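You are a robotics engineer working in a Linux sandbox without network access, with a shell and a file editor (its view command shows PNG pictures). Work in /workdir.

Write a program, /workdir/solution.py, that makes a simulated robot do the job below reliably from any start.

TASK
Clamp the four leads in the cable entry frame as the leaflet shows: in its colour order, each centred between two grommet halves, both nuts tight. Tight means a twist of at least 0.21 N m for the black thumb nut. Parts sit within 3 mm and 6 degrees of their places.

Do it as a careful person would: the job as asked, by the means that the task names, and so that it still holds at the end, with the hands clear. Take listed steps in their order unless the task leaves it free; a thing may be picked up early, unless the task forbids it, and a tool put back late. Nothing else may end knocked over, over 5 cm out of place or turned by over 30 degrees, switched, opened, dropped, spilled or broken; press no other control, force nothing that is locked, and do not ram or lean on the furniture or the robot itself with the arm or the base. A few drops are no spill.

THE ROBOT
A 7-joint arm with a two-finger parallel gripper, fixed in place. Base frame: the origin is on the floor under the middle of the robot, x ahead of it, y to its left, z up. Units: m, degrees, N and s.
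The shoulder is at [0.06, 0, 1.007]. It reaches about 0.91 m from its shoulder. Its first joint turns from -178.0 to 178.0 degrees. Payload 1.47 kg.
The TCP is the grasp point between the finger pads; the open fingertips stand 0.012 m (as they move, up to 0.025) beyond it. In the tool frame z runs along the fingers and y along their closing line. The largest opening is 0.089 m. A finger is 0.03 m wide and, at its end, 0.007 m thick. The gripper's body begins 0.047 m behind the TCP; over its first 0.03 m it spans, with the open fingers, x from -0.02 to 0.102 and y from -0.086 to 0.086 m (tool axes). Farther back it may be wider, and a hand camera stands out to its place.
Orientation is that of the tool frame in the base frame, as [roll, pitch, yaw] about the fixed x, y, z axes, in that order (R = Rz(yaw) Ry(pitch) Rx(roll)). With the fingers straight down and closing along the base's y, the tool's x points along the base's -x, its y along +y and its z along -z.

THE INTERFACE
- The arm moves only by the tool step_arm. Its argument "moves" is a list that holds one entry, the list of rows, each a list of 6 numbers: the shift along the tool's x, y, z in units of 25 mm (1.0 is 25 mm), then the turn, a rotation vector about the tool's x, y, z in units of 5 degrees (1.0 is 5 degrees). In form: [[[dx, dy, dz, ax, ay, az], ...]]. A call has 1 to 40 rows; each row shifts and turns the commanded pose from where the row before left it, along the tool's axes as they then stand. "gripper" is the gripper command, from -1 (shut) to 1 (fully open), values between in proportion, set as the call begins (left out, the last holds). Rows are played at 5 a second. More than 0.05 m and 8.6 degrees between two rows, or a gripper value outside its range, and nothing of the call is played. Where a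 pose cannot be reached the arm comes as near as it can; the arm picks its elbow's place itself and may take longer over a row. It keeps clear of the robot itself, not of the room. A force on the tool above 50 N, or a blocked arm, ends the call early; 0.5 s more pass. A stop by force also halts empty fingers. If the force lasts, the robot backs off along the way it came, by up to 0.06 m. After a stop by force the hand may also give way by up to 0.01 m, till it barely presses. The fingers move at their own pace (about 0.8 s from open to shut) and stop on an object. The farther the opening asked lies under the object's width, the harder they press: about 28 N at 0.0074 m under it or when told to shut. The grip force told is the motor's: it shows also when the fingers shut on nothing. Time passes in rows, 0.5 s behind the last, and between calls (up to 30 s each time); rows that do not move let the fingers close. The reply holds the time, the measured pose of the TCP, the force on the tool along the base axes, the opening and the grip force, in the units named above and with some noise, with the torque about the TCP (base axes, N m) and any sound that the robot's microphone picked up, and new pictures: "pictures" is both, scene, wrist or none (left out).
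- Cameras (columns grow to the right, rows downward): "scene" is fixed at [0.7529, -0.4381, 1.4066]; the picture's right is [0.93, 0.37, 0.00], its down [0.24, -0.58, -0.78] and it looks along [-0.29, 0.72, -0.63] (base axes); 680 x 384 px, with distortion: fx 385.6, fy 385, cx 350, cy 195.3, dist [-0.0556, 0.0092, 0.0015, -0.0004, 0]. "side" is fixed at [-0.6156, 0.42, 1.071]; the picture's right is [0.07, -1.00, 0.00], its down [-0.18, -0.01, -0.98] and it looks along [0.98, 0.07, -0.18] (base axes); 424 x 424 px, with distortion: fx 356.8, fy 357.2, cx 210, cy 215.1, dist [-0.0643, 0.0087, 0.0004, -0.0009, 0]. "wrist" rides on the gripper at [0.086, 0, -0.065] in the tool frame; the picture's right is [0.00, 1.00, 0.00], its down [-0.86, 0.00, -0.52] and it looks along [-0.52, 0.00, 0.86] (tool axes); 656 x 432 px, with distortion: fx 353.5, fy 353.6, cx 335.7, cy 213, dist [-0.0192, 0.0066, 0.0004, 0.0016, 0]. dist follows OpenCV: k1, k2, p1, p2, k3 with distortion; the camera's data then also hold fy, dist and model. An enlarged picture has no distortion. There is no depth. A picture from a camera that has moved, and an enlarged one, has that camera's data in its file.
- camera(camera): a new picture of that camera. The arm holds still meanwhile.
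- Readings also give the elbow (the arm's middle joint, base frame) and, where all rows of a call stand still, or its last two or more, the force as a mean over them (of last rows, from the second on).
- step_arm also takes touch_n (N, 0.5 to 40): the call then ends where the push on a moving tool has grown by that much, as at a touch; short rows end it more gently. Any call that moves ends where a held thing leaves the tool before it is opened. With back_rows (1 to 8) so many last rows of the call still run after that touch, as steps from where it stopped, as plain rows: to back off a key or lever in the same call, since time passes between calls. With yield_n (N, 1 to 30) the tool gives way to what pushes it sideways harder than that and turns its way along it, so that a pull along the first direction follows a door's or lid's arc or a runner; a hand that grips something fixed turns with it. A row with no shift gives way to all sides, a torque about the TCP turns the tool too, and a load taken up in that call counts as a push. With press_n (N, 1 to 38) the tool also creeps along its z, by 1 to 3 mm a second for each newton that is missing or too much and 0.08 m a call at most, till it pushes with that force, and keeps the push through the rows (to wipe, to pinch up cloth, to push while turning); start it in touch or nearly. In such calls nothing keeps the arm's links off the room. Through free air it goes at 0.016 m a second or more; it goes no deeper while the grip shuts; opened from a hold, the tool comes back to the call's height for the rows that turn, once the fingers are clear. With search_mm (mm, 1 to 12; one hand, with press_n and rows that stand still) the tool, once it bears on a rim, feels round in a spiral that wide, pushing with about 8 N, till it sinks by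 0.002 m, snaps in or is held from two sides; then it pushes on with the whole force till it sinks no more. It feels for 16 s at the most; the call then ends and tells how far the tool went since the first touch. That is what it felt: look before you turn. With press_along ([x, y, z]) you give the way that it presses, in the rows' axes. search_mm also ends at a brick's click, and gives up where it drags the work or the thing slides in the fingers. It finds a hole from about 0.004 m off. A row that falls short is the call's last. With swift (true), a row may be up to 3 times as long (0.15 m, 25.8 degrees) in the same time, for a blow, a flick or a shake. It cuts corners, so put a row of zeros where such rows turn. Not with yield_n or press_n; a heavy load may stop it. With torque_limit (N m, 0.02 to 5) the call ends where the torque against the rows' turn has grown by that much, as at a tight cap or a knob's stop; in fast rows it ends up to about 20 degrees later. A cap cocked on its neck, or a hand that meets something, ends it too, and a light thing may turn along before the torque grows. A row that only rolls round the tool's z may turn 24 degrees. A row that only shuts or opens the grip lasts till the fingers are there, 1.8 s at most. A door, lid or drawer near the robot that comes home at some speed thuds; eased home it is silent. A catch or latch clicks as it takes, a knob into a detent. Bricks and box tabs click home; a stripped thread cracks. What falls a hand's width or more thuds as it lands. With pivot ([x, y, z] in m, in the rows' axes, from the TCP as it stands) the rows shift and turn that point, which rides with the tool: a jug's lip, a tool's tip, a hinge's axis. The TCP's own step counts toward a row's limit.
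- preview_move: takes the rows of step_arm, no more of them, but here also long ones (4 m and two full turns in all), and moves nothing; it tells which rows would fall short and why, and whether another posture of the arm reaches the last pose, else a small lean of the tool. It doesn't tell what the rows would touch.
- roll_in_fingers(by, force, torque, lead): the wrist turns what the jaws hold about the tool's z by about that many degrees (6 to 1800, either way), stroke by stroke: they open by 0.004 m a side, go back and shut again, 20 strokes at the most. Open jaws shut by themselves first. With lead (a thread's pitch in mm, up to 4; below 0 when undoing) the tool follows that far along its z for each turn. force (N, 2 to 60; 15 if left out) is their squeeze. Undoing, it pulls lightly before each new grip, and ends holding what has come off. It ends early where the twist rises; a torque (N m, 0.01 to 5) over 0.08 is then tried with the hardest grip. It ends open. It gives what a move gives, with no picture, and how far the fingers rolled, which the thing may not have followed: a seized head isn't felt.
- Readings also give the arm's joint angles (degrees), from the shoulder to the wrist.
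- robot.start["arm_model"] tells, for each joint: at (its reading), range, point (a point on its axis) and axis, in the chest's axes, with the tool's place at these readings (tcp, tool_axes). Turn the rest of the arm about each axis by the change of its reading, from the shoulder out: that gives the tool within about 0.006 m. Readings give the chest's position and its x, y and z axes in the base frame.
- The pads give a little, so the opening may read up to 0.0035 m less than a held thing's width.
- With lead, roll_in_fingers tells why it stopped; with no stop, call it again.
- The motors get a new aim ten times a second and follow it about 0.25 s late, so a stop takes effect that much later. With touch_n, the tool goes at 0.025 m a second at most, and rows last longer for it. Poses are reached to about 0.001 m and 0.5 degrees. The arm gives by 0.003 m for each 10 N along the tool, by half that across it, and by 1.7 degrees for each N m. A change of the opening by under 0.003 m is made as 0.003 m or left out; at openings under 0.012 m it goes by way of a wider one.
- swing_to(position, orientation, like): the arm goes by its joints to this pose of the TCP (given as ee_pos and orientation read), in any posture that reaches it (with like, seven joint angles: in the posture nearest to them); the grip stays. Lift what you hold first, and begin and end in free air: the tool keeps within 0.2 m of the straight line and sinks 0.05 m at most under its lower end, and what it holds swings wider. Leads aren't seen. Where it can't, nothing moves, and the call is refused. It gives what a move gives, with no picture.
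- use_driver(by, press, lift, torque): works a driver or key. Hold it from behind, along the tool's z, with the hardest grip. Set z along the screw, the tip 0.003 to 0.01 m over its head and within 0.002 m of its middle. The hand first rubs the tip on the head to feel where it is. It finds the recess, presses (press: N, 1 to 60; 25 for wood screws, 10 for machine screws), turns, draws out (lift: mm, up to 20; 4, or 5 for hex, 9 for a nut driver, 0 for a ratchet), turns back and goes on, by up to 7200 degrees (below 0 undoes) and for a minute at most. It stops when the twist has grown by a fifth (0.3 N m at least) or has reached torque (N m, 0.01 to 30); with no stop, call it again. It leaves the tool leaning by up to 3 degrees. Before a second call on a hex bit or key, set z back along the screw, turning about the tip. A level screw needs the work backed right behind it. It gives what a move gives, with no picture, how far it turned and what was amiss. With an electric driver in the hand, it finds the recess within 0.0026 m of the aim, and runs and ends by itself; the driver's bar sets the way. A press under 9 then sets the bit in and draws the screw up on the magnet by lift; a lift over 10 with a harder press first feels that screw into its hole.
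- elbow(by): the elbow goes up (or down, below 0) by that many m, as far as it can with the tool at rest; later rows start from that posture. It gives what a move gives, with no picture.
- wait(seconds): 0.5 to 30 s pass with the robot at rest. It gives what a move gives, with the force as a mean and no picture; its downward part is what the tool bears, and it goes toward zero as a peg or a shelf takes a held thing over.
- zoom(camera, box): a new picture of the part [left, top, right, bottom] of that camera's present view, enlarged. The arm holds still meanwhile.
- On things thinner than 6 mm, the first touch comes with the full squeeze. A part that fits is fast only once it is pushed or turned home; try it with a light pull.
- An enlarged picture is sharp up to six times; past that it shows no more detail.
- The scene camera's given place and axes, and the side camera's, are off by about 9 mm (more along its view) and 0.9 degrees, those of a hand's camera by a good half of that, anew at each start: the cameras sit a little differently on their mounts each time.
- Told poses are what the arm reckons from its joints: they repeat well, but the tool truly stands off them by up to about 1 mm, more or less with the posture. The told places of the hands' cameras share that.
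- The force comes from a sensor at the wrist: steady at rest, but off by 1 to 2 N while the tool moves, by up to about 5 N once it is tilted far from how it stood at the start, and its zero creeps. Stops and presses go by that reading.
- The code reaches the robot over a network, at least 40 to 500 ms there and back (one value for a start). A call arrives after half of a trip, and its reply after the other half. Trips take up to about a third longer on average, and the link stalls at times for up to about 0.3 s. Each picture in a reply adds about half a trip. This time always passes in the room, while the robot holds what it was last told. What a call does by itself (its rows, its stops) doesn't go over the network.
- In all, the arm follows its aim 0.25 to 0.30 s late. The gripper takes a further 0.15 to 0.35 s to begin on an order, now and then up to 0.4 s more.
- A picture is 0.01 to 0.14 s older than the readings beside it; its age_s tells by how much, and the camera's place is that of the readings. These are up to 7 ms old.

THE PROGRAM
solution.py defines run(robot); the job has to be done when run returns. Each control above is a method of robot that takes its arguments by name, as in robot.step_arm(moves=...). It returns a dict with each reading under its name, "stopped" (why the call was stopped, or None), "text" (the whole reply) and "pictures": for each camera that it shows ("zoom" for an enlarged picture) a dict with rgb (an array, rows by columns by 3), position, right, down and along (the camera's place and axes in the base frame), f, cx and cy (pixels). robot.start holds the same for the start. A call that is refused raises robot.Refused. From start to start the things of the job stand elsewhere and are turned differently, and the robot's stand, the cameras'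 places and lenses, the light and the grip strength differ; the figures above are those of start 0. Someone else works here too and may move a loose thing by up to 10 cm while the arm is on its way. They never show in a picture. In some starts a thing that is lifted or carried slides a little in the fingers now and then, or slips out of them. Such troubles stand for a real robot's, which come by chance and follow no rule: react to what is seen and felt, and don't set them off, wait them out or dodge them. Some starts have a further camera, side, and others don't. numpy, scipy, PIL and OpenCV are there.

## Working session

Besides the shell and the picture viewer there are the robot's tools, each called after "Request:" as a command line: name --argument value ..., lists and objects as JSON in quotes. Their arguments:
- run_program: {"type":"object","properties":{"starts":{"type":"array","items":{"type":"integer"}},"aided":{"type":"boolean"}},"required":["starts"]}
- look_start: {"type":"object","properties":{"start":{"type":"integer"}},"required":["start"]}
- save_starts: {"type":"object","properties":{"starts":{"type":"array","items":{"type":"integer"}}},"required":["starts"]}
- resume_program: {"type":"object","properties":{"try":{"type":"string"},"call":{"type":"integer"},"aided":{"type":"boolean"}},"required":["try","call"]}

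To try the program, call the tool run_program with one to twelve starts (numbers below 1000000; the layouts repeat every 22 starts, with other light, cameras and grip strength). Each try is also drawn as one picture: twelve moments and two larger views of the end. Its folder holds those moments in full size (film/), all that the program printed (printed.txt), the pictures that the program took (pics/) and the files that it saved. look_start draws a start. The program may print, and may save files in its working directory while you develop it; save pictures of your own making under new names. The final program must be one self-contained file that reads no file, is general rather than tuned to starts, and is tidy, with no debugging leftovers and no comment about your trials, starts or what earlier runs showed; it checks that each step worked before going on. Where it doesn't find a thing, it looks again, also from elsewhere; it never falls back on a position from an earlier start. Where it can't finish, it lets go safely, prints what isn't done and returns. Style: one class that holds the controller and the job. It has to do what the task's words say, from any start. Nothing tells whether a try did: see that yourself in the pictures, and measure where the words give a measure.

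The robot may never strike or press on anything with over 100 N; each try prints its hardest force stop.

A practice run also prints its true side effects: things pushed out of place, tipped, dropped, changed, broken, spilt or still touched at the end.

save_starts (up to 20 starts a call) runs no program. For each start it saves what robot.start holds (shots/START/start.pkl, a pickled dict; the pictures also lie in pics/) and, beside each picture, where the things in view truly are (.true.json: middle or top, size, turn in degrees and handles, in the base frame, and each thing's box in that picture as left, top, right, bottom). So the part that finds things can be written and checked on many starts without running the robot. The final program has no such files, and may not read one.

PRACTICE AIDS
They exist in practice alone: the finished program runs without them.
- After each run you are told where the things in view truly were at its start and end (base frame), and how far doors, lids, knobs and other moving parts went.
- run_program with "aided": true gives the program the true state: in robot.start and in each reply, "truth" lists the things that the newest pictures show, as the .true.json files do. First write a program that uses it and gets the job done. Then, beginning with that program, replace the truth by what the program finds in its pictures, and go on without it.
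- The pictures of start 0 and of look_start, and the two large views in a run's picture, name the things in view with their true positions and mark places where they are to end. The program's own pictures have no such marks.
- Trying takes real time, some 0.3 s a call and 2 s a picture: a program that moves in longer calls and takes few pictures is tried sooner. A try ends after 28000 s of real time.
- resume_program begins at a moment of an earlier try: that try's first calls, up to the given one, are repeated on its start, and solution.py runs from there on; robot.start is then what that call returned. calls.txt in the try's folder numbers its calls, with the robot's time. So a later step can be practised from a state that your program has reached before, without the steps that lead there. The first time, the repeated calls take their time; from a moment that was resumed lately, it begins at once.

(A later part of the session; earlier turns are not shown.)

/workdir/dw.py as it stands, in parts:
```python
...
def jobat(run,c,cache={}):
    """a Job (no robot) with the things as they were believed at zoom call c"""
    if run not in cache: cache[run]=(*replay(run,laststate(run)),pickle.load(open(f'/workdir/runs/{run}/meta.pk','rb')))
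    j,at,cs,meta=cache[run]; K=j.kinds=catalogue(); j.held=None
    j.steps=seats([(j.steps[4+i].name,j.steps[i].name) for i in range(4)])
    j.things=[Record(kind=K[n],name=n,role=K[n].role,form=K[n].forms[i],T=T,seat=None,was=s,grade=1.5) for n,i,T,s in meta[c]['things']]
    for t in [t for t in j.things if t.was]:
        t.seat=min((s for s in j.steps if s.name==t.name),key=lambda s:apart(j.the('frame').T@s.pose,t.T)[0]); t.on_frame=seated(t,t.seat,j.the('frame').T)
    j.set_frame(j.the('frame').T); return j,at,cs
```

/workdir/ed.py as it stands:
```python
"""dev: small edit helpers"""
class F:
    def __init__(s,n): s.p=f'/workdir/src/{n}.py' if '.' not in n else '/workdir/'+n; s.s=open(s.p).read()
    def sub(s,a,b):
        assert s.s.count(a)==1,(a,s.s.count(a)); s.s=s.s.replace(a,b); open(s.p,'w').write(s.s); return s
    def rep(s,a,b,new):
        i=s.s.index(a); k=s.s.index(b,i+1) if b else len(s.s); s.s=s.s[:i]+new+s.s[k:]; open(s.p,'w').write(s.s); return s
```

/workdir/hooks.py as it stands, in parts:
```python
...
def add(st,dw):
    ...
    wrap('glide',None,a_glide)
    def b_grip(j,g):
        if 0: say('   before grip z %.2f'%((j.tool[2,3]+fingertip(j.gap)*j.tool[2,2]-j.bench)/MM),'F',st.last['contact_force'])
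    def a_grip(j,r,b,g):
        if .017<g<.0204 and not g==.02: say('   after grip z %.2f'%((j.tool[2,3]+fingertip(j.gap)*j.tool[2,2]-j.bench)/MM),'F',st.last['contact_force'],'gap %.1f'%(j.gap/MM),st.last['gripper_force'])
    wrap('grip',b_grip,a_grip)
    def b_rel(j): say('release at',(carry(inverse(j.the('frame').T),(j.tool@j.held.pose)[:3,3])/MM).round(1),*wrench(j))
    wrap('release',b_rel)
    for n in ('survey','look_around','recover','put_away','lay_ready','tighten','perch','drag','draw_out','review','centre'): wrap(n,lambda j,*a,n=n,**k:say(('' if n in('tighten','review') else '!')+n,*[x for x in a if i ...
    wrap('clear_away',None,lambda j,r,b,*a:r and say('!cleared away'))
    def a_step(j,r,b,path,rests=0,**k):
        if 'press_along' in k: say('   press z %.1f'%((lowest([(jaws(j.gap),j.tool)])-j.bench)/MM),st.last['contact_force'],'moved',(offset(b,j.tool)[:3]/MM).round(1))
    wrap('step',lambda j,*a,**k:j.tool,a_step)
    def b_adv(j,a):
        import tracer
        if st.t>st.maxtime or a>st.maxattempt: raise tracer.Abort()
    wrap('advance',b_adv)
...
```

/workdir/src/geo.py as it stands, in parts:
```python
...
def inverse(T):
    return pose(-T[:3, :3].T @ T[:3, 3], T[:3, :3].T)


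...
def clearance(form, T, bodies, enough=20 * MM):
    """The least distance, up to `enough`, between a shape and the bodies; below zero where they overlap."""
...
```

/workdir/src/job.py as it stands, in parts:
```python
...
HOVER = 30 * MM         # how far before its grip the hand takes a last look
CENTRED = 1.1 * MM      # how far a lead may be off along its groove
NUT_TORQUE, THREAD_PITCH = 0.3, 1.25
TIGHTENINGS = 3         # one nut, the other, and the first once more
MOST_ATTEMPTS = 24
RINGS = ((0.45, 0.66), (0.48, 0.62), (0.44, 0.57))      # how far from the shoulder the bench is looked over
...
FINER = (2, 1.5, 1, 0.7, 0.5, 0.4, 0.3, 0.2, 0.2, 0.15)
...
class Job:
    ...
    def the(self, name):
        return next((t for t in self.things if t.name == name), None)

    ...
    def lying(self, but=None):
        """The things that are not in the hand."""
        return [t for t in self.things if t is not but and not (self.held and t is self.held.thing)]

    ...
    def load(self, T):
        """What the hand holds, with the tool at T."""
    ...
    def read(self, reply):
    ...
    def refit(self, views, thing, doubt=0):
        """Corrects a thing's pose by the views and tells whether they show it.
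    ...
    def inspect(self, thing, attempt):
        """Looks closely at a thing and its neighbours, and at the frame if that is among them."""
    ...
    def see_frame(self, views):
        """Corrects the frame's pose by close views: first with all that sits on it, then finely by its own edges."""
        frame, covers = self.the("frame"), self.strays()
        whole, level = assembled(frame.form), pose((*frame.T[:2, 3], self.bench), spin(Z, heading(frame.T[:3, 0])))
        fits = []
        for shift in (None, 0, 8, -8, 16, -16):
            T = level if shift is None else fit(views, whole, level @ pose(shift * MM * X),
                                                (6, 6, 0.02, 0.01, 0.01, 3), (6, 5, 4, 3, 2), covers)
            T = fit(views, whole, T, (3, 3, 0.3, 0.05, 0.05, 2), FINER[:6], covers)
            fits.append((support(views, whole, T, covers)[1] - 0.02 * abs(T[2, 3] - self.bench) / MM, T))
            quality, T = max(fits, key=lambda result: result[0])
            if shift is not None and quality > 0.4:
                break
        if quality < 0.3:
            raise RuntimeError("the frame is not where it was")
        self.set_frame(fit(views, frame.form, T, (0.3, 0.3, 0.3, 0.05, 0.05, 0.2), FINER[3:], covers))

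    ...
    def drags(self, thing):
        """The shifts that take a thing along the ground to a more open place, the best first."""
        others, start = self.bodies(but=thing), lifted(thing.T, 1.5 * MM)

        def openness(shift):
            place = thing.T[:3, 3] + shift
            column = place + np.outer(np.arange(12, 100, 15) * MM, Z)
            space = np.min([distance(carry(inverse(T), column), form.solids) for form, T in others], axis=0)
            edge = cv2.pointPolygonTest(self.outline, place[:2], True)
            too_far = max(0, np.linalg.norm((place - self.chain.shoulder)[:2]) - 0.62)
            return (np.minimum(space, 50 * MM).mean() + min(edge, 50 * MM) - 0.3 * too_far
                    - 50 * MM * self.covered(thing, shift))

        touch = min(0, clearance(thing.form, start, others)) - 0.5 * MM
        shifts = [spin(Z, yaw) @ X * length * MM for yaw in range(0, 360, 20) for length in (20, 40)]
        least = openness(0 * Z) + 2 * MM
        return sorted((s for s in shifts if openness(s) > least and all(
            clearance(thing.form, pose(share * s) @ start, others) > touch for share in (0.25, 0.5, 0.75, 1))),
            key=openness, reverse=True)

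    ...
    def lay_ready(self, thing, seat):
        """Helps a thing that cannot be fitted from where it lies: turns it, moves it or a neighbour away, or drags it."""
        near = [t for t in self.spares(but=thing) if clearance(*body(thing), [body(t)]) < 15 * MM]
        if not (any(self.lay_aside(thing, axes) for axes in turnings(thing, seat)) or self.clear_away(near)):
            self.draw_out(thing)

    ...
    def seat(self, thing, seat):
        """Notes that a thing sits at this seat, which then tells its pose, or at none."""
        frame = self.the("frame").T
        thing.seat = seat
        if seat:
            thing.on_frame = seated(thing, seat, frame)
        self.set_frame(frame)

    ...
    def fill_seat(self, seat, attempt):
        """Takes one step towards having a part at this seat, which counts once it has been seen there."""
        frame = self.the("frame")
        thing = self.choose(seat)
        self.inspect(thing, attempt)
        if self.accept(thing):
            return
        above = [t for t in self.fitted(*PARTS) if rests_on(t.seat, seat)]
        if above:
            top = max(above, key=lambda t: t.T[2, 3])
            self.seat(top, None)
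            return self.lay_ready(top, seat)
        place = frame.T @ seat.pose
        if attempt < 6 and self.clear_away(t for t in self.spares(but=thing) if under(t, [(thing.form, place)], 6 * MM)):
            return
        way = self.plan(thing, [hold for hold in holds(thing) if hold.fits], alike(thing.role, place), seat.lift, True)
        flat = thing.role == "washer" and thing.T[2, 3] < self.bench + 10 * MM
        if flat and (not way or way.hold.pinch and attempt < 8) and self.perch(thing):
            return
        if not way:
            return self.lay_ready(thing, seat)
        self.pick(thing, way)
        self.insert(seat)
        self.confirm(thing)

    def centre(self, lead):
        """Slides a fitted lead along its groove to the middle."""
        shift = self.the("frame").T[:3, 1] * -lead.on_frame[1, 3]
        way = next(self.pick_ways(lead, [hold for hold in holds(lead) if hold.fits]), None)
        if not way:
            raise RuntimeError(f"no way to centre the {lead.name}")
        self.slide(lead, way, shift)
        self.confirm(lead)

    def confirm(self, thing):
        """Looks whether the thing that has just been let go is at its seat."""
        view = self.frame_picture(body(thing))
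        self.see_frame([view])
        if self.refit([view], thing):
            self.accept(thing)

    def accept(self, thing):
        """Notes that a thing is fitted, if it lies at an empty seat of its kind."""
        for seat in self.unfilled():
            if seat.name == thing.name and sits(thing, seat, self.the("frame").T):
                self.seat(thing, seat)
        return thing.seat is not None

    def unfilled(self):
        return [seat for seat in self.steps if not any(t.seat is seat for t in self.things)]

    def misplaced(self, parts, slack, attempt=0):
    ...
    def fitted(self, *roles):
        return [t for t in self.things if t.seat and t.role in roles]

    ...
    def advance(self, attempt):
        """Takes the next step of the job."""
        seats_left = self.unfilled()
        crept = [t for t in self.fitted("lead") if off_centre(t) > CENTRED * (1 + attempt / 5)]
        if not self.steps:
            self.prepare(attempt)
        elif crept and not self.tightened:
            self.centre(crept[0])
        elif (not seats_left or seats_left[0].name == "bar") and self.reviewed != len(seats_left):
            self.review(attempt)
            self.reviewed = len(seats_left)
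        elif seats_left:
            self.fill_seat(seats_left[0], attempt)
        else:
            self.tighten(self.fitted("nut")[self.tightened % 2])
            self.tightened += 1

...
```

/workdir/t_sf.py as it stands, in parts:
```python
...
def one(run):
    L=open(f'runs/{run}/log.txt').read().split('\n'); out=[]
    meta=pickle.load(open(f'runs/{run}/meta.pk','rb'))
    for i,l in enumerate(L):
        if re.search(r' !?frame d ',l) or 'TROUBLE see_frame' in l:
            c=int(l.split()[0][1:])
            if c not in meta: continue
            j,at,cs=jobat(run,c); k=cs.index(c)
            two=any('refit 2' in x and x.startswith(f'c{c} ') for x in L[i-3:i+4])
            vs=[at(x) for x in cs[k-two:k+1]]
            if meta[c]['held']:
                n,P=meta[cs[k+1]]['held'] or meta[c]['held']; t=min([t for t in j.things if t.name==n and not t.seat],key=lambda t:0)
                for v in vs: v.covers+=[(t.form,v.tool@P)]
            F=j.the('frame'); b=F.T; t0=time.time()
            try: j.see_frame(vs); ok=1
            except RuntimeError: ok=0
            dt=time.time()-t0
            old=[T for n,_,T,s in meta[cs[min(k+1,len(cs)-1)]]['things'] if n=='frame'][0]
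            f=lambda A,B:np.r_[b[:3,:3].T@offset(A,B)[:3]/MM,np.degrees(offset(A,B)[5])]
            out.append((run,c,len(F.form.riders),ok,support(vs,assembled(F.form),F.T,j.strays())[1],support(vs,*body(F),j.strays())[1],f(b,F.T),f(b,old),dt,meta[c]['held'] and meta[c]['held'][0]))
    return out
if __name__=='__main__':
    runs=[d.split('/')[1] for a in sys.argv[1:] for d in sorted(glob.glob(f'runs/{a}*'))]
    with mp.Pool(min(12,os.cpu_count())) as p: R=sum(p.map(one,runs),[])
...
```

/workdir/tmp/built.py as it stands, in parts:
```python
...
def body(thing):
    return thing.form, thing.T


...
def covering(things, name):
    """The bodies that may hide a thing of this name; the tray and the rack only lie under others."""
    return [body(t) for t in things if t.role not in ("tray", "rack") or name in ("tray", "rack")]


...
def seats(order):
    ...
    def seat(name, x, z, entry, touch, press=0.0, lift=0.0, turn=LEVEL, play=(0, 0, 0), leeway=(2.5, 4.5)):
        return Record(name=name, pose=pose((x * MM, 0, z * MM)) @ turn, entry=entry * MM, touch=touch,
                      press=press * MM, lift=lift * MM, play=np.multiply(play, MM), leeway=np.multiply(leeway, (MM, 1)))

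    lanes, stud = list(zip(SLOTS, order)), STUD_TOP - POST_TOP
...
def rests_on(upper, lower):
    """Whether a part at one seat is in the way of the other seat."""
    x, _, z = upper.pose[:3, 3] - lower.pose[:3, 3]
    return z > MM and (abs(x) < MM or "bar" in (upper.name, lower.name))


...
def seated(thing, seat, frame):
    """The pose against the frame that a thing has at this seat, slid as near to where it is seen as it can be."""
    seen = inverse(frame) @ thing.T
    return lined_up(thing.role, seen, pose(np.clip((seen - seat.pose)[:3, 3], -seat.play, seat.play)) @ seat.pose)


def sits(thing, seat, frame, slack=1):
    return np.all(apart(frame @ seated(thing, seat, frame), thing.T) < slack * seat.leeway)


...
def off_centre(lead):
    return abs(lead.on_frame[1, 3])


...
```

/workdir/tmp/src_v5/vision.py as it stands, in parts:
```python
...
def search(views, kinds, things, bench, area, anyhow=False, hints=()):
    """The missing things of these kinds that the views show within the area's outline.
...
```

```bash
cd /workdir; sed -i 's/if quality < 0.3:/if quality < 0.33:/' src/job.py; cat > t_g.py <<'E'
"""lead offsets: free fit against fit held in the groove"""
from dw import *
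import re,multiprocessing as mp
def one(run):
    L=open(f'runs/{run}/log.txt').read().split('\n'); out={}
    meta=pickle.load(open(f'runs/{run}/meta.pk','rb'))
    for i,l in enumerate(L):
        m=re.search(r'^c(\d+) t\d+ (SEAT|reseat) ([4-7]) (\w+ lead)',l)
        if m and 'refit' in L[i-1]:
            c=int(m.group(1)); n=int(re.search(r'refit (\d)',L[i-1]).group(1))
            j,at,cs=jobat(run,c); k=cs.index(c)
            if k+1>=len(cs): continue
            j,at,cs=jobat(run,cs[k+1]); vs=[at(x) for x in cs[k-n+1:k+1]]
            t=j.the(m.group(4)); F=j.the('frame')
            if not t.seat: continue
            y0=t.on_frame[1,3]/MM
            if n==1: j.see_frame(vs)
            T=fit(vs,*body(t),(0.3,2,0.03,0.03,0.03,0.5),FINER[2:],covering(j.lying(but=t),t.name),axes=F.T[:3,:3])
            out.setdefault(t.name,[]).append('%s%d:%.1f/%.1f'%('S' if m.group(2)=='SEAT' else '',n,y0,(inverse(F.T)@T)[1,3]/MM))
    return run,out
if __name__=='__main__':
    runs=[d.split('/')[1] for a in sys.argv[1:] for d in sorted(glob.glob(f'runs/{a}*'))]
    with mp.Pool(2) as p:
        for run,out in p.map(one,runs):
            for n,v in out.items(): print(run[-3:],n[0],' '.join(v[:7]))
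E
time ./py t_g.py 045_start13[2359] 045_start14[4678]
```

```text
132 o S1:1.8/0.7 S1:-0.4/-1.4 2:-1.4/-1.4 S1:0.7/-0.4 2:-0.5/-0.4
132 y S1:0.9/0.4 2:0.7/0.7 2:0.6/0.6
132 g S2:0.2/0.2 2:0.3/0.3 2:0.3/0.2
132 w S1:0.7/1.1 2:1.3/1.3 S1:-1.4/-1.2 S1:-0.8/-0.5 2:0.1/0.1
133 o S1:-1.1/-0.4 2:-0.5/-0.6 2:-0.7/-0.6 2:-0.4/-0.5
133 y S1:0.2/-0.1 2:-0.2/-0.4 2:-0.2/-0.2 2:-0.3/-0.2
133 g S1:-1.1/-0.4 S1:0.7/1.4 2:1.2/1.1 S2:-0.2/-0.2 2:-0.2/-0.3
133 w S1:-0.1/-0.9 2:-0.9/-1.0 2:-1.0/-1.0 2:-1.1/-1.2
135 o S1:0.9/0.6 2:0.7/0.7 2:0.7/0.7
135 y S1:0.8/0.6 2:0.6/0.6 2:0.4/0.4
135 g S1:1.0/0.4 2:0.6/0.5 2:0.5/0.5
135 w S1:-0.0/0.7 2:0.7/0.7 2:0.7/0.7
139 o S1:1.8/0.4 S1:-0.0/-0.9 2:-0.6/-0.6 2:-0.7/-0.8
139 y S1:1.9/1.3 S1:0.5/-0.3 2:-0.1/0.0 2:-0.2/-0.2
139 g S2:-0.0/-0.0 2:0.2/0.1 2:-0.1/-0.1
139 w S1:1.2/1.8 S1:-0.2/0.5 2:0.7/0.7 2:0.5/0.5
144 o S1:-1.1/-0.7 S1:-0.5/0.1 2:-0.2/-0.2 2:-0.1/-0.1
144 y S1:-0.6/-1.0 2:-1.1/-1.1 2:-1.0/-1.0
144 g S1:-0.2/0.6 2:0.4/0.5 2:0.6/0.6
144 w S1:-0.5/-0.9 2:-1.1/-1.0 2:-1.0/-1.0
146 o S1:-1.6/-1.0 S1:-0.5/0.1 2:-0.2/-0.2 2:0.0/0.0
146 y S1:-1.3/-0.8 S1:-0.1/0.5 2:0.5/0.5 2:0.7/0.7
146 g S2:-0.6/-0.6 2:-0.5/-0.5 2:-0.3/-0.3
146 w S1:-0.4/-0.7 2:-0.7/-0.7 2:-0.4/-0.4
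147 o S1:-0.4/0.3 2:0.1/0.1 2:0.1/0.1
147 y S1:-0.7/-0.5 2:-0.7/-0.6 2:-0.6/-0.6
147 g S2:-0.0/-0.0 2:-0.1/-0.0 2:-0.1/-0.0
147 w S1:-1.3/-1.5 S1:0.1/-0.2 2:-0.5/-0.4 2:-0.4/-0.4
148 o S1:-0.3/-0.0 2:-0.2/-0.2 2:-0.0/-0.0 2:-0.1/-0.1
148 y S1:-0.4/-0.1 2:-0.3/-0.3 2:0.0/-0.0 2:-0.2/-0.2
148 g S1:-0.2/0.5 2:0.2/0.2 2:0.5/0.5 2:0.3/0.3
148 w S1:-0.8/-0.9 2:-0.9/-0.9 2:-0.7/-0.7 2:-0.8/-0.8
real	1m40.903s
user	3m17.175s
sys	0m1.053s
```

```bash
cd /workdir; cat > tmp/e.py <<'E'
from ed import F
j=F('job')
j.sub('''        if self.refit([view], thing):
            self.accept(thing)
''','''        if self.refit([view], thing):
            if thing.role == "lead":
                self.gauge(view, thing)
            self.accept(thing)

    def gauge(self, view, lead):
        """Measures how far along its groove a lead lies, which one view tells only when the height is given."""
        frame, covers = self.the("frame").T, covering(self.lying(but=lead), lead.name)
        for seat in self.unfilled():
            if seat.name == lead.name and sits(lead, seat, frame, 1.6):
                lead.T = fit([view], lead.form, frame @ seated(lead, seat, frame), (0.3, 2, 0.03, 0.03, 0.03, 0.5),
                             FINER[2:], covers, axes=frame[:3, :3])
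''')
j.sub("CENTRED = 1.1 * MM      # how far a lead may be off along its groove\n","CENTRED = 1.3 * MM      # how far a lead may be off along its groove, and half as much again under the bar\n")
j.sub('''        crept = [t for t in self.fitted("lead") if off_centre(t) > CENTRED * (1 + attempt / 5)]''',
'''        limit = CENTRED * (1 + len(self.fitted("bar")) / 2 + attempt / 10)
        crept = [t for t in self.fitted("lead") if off_centre(t) > limit]''')
j.sub("MOST_ATTEMPTS = 24","MOST_ATTEMPTS = 40")
j.sub("        touch = min(0, clearance(thing.form, start, others)) - 0.5 * MM","        touch = np.clip(clearance(thing.form, start, others), -2.5 * MM, 0) - 0.5 * MM")
j.sub('''        above = [t for t in self.fitted(*PARTS) if rests_on(t.seat, seat)]
        if above:
            top = max(above, key=lambda t: t.T[2, 3])
            self.seat(top, None)
            return self.lay_ready(top, seat)
''','''        if self.topmost(seat):
            return self.uncover(seat)
''').sub('''    def centre(self, lead):''','''    def topmost(self, seat):
        """The fitted part that has to come off first to get at this seat, if any."""
        top = max((t for t in self.fitted(*PARTS) if rests_on(t.seat, seat)), key=lambda t: t.T[2, 3], default=None)
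        return top and (self.topmost(top.seat) or top)

    def uncover(self, seat):
        """Takes a part off that is in the way of an empty seat, once several looks have shown it to be empty."""
        seat.doubts += 1
        if seat.doubts < 3:
            raise RuntimeError(f"the {seat.name} is not seen at its seat")
        top = self.topmost(seat)
        own = top.seat
        self.seat(top, None)
        self.inspect(top, 0)
        self.lay_ready(top, own)

    def centre(self, lead):''')
j.sub('''            thing.on_frame = seated(thing, seat, frame)
''','''            thing.on_frame, seat.doubts = seated(thing, seat, frame), 0
''')
F('plan').sub("press=press * MM, lift=lift * MM, play=np.multiply(play, MM), leeway=np.multiply(leeway, (MM, 1)))",
"press=press * MM, lift=lift * MM, play=np.multiply(play, MM),\n                      leeway=np.multiply(leeway, (MM, 1)), doubts=0)")
F('hooks.py').sub("'draw_out','review'","'draw_out','uncover','review'")
E
./py tmp/e.py; sed -n '/^c52[0-9]/,/^c562/p' runs/045_start132/log.txt | cut -c1-150|head -40;  sed -n '/^c47[0-9]/,/^c500/p' runs/045_start135/log.txt | cut -c1-150 | head -36;  sed -n '/^c57[0-9]/,/^c595/p' runs/045_start151/log.txt | cut -c1-150 | head -20
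```

```text
c521 t818 frame d 0.48 0.07 -0.09 -0.04 -0.02 0.03 z -0.19 s0.66 w0.66
c521 t818 refit 1 orange lead r57 a44 z34.8 t1 g1.56 d -0.86 -0.54 -2.12 0.15 0.62 -0.24
c521 t818 SEAT 4 orange lead 0.46 0.68 -2.07 0.84 0.00 -0.35
c528 t826 refit 2 tray r72 a20 z-0.4 t0 g1.52 d 0.56 0.56 0.02 -0.03 -0.02 -0.17
c528 t826 refit 2 bar r74 a27 z19.0 t15 g1.67 d 0.14 -0.00 0.31 -0.53 0.93 -0.11
c528 t826 plan bar 1.5s None
c528 t826 !lay_ready
c528 t826 !draw_out
c528 t826 !drag
c536 t852    press z 25.3 [-0.2, 0.2, 3.7] moved [  0.6   0.1 -15.2]
c537 t856    press z 22.8 [1.8, -0.3, 5.9] moved [-30.1  26.1  -2.5]
c545 t866 refit 2 tray r72 a20 z-0.6 t0 g1.51 d -0.10 0.07 -0.26 0.01 0.03 -0.24
c545 t866 refit 2 washer r67 a21 z15.5 t0 g1.48 d 0.06 0.61 -0.43 7.01 -4.79 0.00
c545 t866 refit 2 bar r73 a29 z16.4 t6 g1.63 d 7.17 -3.82 -2.66 7.25 -15.76 1.00
c545 t866 plan bar 0.1s lean 4/8 extra 12 cost 32 pinch 0 at [-24.    0.   -3.5]
c554 t885 picked d 0.40 0.19 -0.00 -0.01 -0.01 0.03 gap 29.9
c558 t891 load bar 0.14 0.24 0.81 -1.44 0.64 0.06 s0.69 w0.53 gap 29.9
c558 t891 frame d -0.60 -0.35 0.01 0.05 -0.02 0.10 z -0.17 s0.67 w0.63
c561 t894 load bar 0.01 -0.00 -0.04 -0.66 0.09 0.14 s0.70 w0.56 gap 29.9
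c561 t894 frame d -0.05 0.04 0.07 -0.05 -0.02 -0.08 z -0.10 s0.66 w0.59
c567 t906 release at [ 0.6 -0.3 62.7] F [ 0.3  0.2 -0.1] M [-50.  29.   5.]
c571 t911 frame d 0.30 0.18 0.09 0.04 0.05 -0.09 z -0.01 s0.70 w0.59
c571 t911 refit 1 bar r63 a48 z62.3 t0 g1.66 d 0.53 0.43 0.40 0.23 0.14 -0.27
c571 t911 SEAT 12 bar 0.19 -0.55 0.31 0.15 -0.24 -0.18
c571 t911 !centre
c584 t933 release at [71.4 -0.9 37.4] F [0.1 0.2 0.1] M [ 10.  55. -19.]
c588 t937 frame d 0.48 0.95 -0.31 -0.03 -0.01 -0.33 z -0.32 s0.54 w0.48
c588 t937 refit 1 white lead r70 a51 z37.0 t0 g1.32 d 0.08 0.64 -0.34 -0.01 -0.04 0.54
c588 t937 SEAT 7 white lead -0.38 -1.36 0.39 0.04 -0.00 0.82
c588 t937 !centre
c601 t958 release at [71.1  0.2 36.3] F [ 0.1 -0.5  0.1] M [ 42. -32.  13.]
c605 t962 frame d -0.00 0.53 -0.38 0.00 -0.02 -0.24 z -0.70 s0.56 w0.50
c605 t962 refit 1 white lead r70 a51 z37.2 t0 g1.26 d 0.79 0.01 1.30 -0.12 -0.51 -0.14
c605 t962 SEAT 7 white lead -0.70 -0.76 0.96 -0.14 0.00 1.09
c612 t972 refit 2 tray r72 a20 z-1.2 t0 g1.60 d -0.34 0.09 -0.59 -0.02 0.00 0.29
c612 t972 refit 2 washer r65 a25 z15.7 t0 g1.53 d 0.07 0.07 0.18 4.78 -4.72 -0.00
c612 t972 plan washer 0.1s lean 0/0 extra 12 cost 5 pinch 0 at [ 0.   0.  -7.8]
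c621 t991 picked d 0.18 -0.05 -0.01 -0.19 -0.10 0.00 gap 20.9
c625 t998 load washer -0.59 -0.02 0.73 -0.18 -0.31 -0.04 s0.73 w0.70 gap 20.9
c625 t998 frame d -0.56 -1.22 0.29 -0.01 -0.01 0.60 z -0.41 s0.69 w0.53
c471 t741 refit 2 tray r59 a-36 z-1.0 t0 g1.60 d 1.19 -0.10 0.57 0.02 0.02 -0.17
c471 t741 !refit 2 bar r64 a-30 z12.1 t30 g1.01 d 0.77 0.13 3.15 0.25 25.95 -0.16
c471 t741 plan bar 0.0s None
c471 t741 !lay_ready
c471 t741 !draw_out
c471 t741 !drag
c479 t760    press z 17.2 [-1.1, 0.6, 5.4] moved [ 0.8 -0.3 -9.3]
c480 t763    press z 11.6 [0.0, -2.4, 5.5] moved [ 7.2 36.7 -5.5]
c488 t774 refit 2 tray r59 a-36 z-1.2 t0 g1.52 d -0.19 -0.71 -0.22 -0.05 0.08 0.21
c488 t774 refit 2 bar r63 a-27 z5.9 t0 g1.68 d 5.01 -13.42 -6.18 0.06 -29.88 0.59
c488 t774 plan bar 0.1s lean 0/0 extra 12 cost 30 pinch 0 at [-28.    0.   -0.2]
c497 t793 picked d -0.17 -0.17 -0.01 -0.01 -0.00 0.03 gap 29.9
c501 t798 load bar -0.55 -0.03 1.62 -0.32 0.78 0.06 s0.70 w0.69 gap 29.9
c501 t798 frame d 0.17 0.19 -0.11 0.01 0.02 -0.03 z 0.06 s0.66 w0.63
c504 t801 load bar 0.06 0.01 -0.07 -0.45 0.09 0.02 s0.71 w0.70 gap 29.9
c504 t801 frame d 0.04 0.12 0.01 0.01 0.01 -0.03 z 0.07 s0.67 w0.65
c510 t813 release at [ 0.2 -0.4 62.5] F [-0.1 -0.1 -0. ] M [  4. -12.  13.]
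c514 t818 frame d -0.10 0.13 0.31 0.02 0.02 0.14 z 0.38 s0.65 w0.64
c514 t818 refit 1 bar r42 a-9 z62.1 t1 g1.72 d 0.12 0.53 0.04 -0.19 0.57 0.03
c514 t818 SEAT 12 bar 0.62 -0.19 -0.27 0.53 0.21 -0.11
c521 t827 refit 2 tray r59 a-36 z-0.5 t0 g1.54 d -0.53 0.67 0.71 0.04 -0.01 -0.15
c521 t827 refit 2 washer r55 a-28 z6.8 t0 g1.52 d -0.48 0.47 0.23 0.00 0.00 0.00
c521 t827 plan washer 0.3s lean 0/0 extra 12 cost 37 pinch 1 at [ 0.   0.  -1.3]
c521 t827 !perch
c521 t827 plan washer 0.3s lean 0/0 extra 12 cost 37 pinch 1 at [ 0.   0.  -1.3]
c530 t845    after grip z 5.74 F [-0.3, 0.5, 6.0] gap 19.5 8.8
c531 t846    after grip z 5.64 F [-1.4, 0.3, 6.9] gap 19.5 16.6
c532 t848 picked d 0.03 -0.14 0.27 -0.21 -0.04 0.00 gap 19.5
c535 t857 release at [-207.7 -115.2   15.9] F [ 0.1 -0.2 -0.1] M [22. 34.  0.]
c544 t867 refit 2 tray r60 a-36 z-0.1 t0 g1.57 d 1.00 -0.34 0.44 0.02 0.02 0.05
c544 t867 refit 2 washer r59 a-29 z15.0 t0 g1.56 d 0.21 -0.17 -0.68 0.00 0.00 0.00
c544 t867 plan washer 0.0s lean 0/0 extra 12 cost 5 pinch 0 at [ 0.   0.  -7.8]
c553 t886 picked d -0.43 0.23 0.06 -0.09 0.17 0.00 gap 20.8
c557 t892 load washer -0.39 0.00 0.34 -0.11 -0.37 -0.04 s0.68 w0.62 gap 20.8
c557 t892 frame d 0.01 0.00 -0.28 0.01 -0.02 0.06 z 0.10 s0.66 w0.60
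c560 t896 load washer -0.18 0.01 0.17 0.11 -0.36 -0.01 s0.71 w0.69 gap 20.8
c570 t934 release at [72.5  0.7 36.9] F [-0.8 -1.8  0.8] M [70. 46. 15.]
c574 t938 frame d -1.01 0.28 0.48 0.13 0.26 0.02 z 0.40 s0.66 w0.62
c574 t938 refit 1 white lead r51 a11 z37.8 t0 g1.50 d -1.01 0.97 0.63 0.50 0.01 0.49
c574 t938 SEAT 7 white lead 0.33 1.48 0.36 0.36 -0.00 -0.10
c581 t947 refit 2 tray r54 a-28 z-0.9 t0 g1.52 d -0.15 0.45 -0.63 -0.04 -0.01 0.40
c581 t947 refit 2 bar r38 a-19 z13.1 t8 g1.52 d 2.47 0.47 5.91 5.82 4.81 0.05
c581 t947 plan bar 0.1s lean 8/0 extra 12 cost 20 pinch 0 at [28.   0.  -5.2]
c589 t963 !TROUBLE pick the bar is not well in the hand
c589 t963 !recover 3
c594 t972 !survey 3
c627 t1012 find_frame d 1.32 -0.07 -0.90 -0.13 -0.15 -0.08
c627 t1012 !found [] missing []
c627 t1012 review 3
c633 t1030 find_frame d -0.39 -0.23 0.18 -0.01 -0.07 0.05
c633 t1030 refit 2 orange lead r37 a14 z35.9 t0 g1.55 d 0.10 -0.04 -0.51 -0.06 -0.00 0.16
c633 t1030 reseat 4 orange lead 0.10 0.83 -0.51 -0.06 0.00 0.16
c633 t1030 refit 2 yellow lead r42 a13 z35.9 t0 g1.58 d 0.24 -0.06 -0.70 0.18 0.01 -0.15
c633 t1030 reseat 5 yellow lead 0.24 0.64 -0.71 0.18 -0.00 -0.15
c633 t1030 refit 2 green lead r46 a12 z36.1 t0 g1.58 d 0.35 -0.03 -0.63 0.10 0.00 0.01
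c633 t1030 reseat 6 green lead 0.34 0.97 -0.64 0.10 0.00 0.01
```

```bash
cd /workdir && python3 build.py && wc -l src/*.py tmp/built.py && cat build.py
```

```text
lines 2053 unused []
long [(185, 122), (482, 122), (767, 125), (845, 126), (884, 121), (888, 121), (1677, 121), (1768, 123), (1783, 122), (1808, 121), (1818, 122), (1887, 121)]
   296 src/geo.py
    44 src/hand.py
   935 src/job.py
    52 src/kin.py
    97 src/models.py
   160 src/plan.py
   459 src/vision.py
  2053 tmp/built.py
  4096 total
"""dev: joins src/*.py into one file and checks it"""
import ast,re,sys
DOC='''"""Clamps four leads in a cable entry frame as its leaflet shows.

The hand camera finds every thing by its colours and by fitting a model of its edges. The parts go in one by one:
lower grommet halves, leads, upper halves, bar, washers and nuts. Each is seen in the hand against the frame before
it goes in and counts only once it is seen at its seat. Last, the nuts are rolled down till they are tight.
"""
'''
s=DOC+''.join(open(f'/workdir/src/{n}.py').read() for n in ('geo','kin','models','hand','vision','plan','job'))+'\n\ndef run(robot):\n    Job(robot).work()\n'
out=sys.argv[1] if len(sys.argv)>1 else '/workdir/tmp/built.py'
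open(out,'w').write(s); t=ast.parse(s)
names=[n.name for n in ast.walk(t) if isinstance(n,ast.FunctionDef)]+[x.id for n in t.body if isinstance(n,ast.Assign) for g in n.targets for x in ast.walk(g) if isinstance(x,ast.Name)]
print('lines',s.count('\n'),'unused',[n for n in names if len(re.findall(r'\b'+n+r'\b',s))<2 and n not in('run','__init__')])
print('long',[(i+1,len(l)) for i,l in enumerate(s.split('\n')) if len(l)>120])
```

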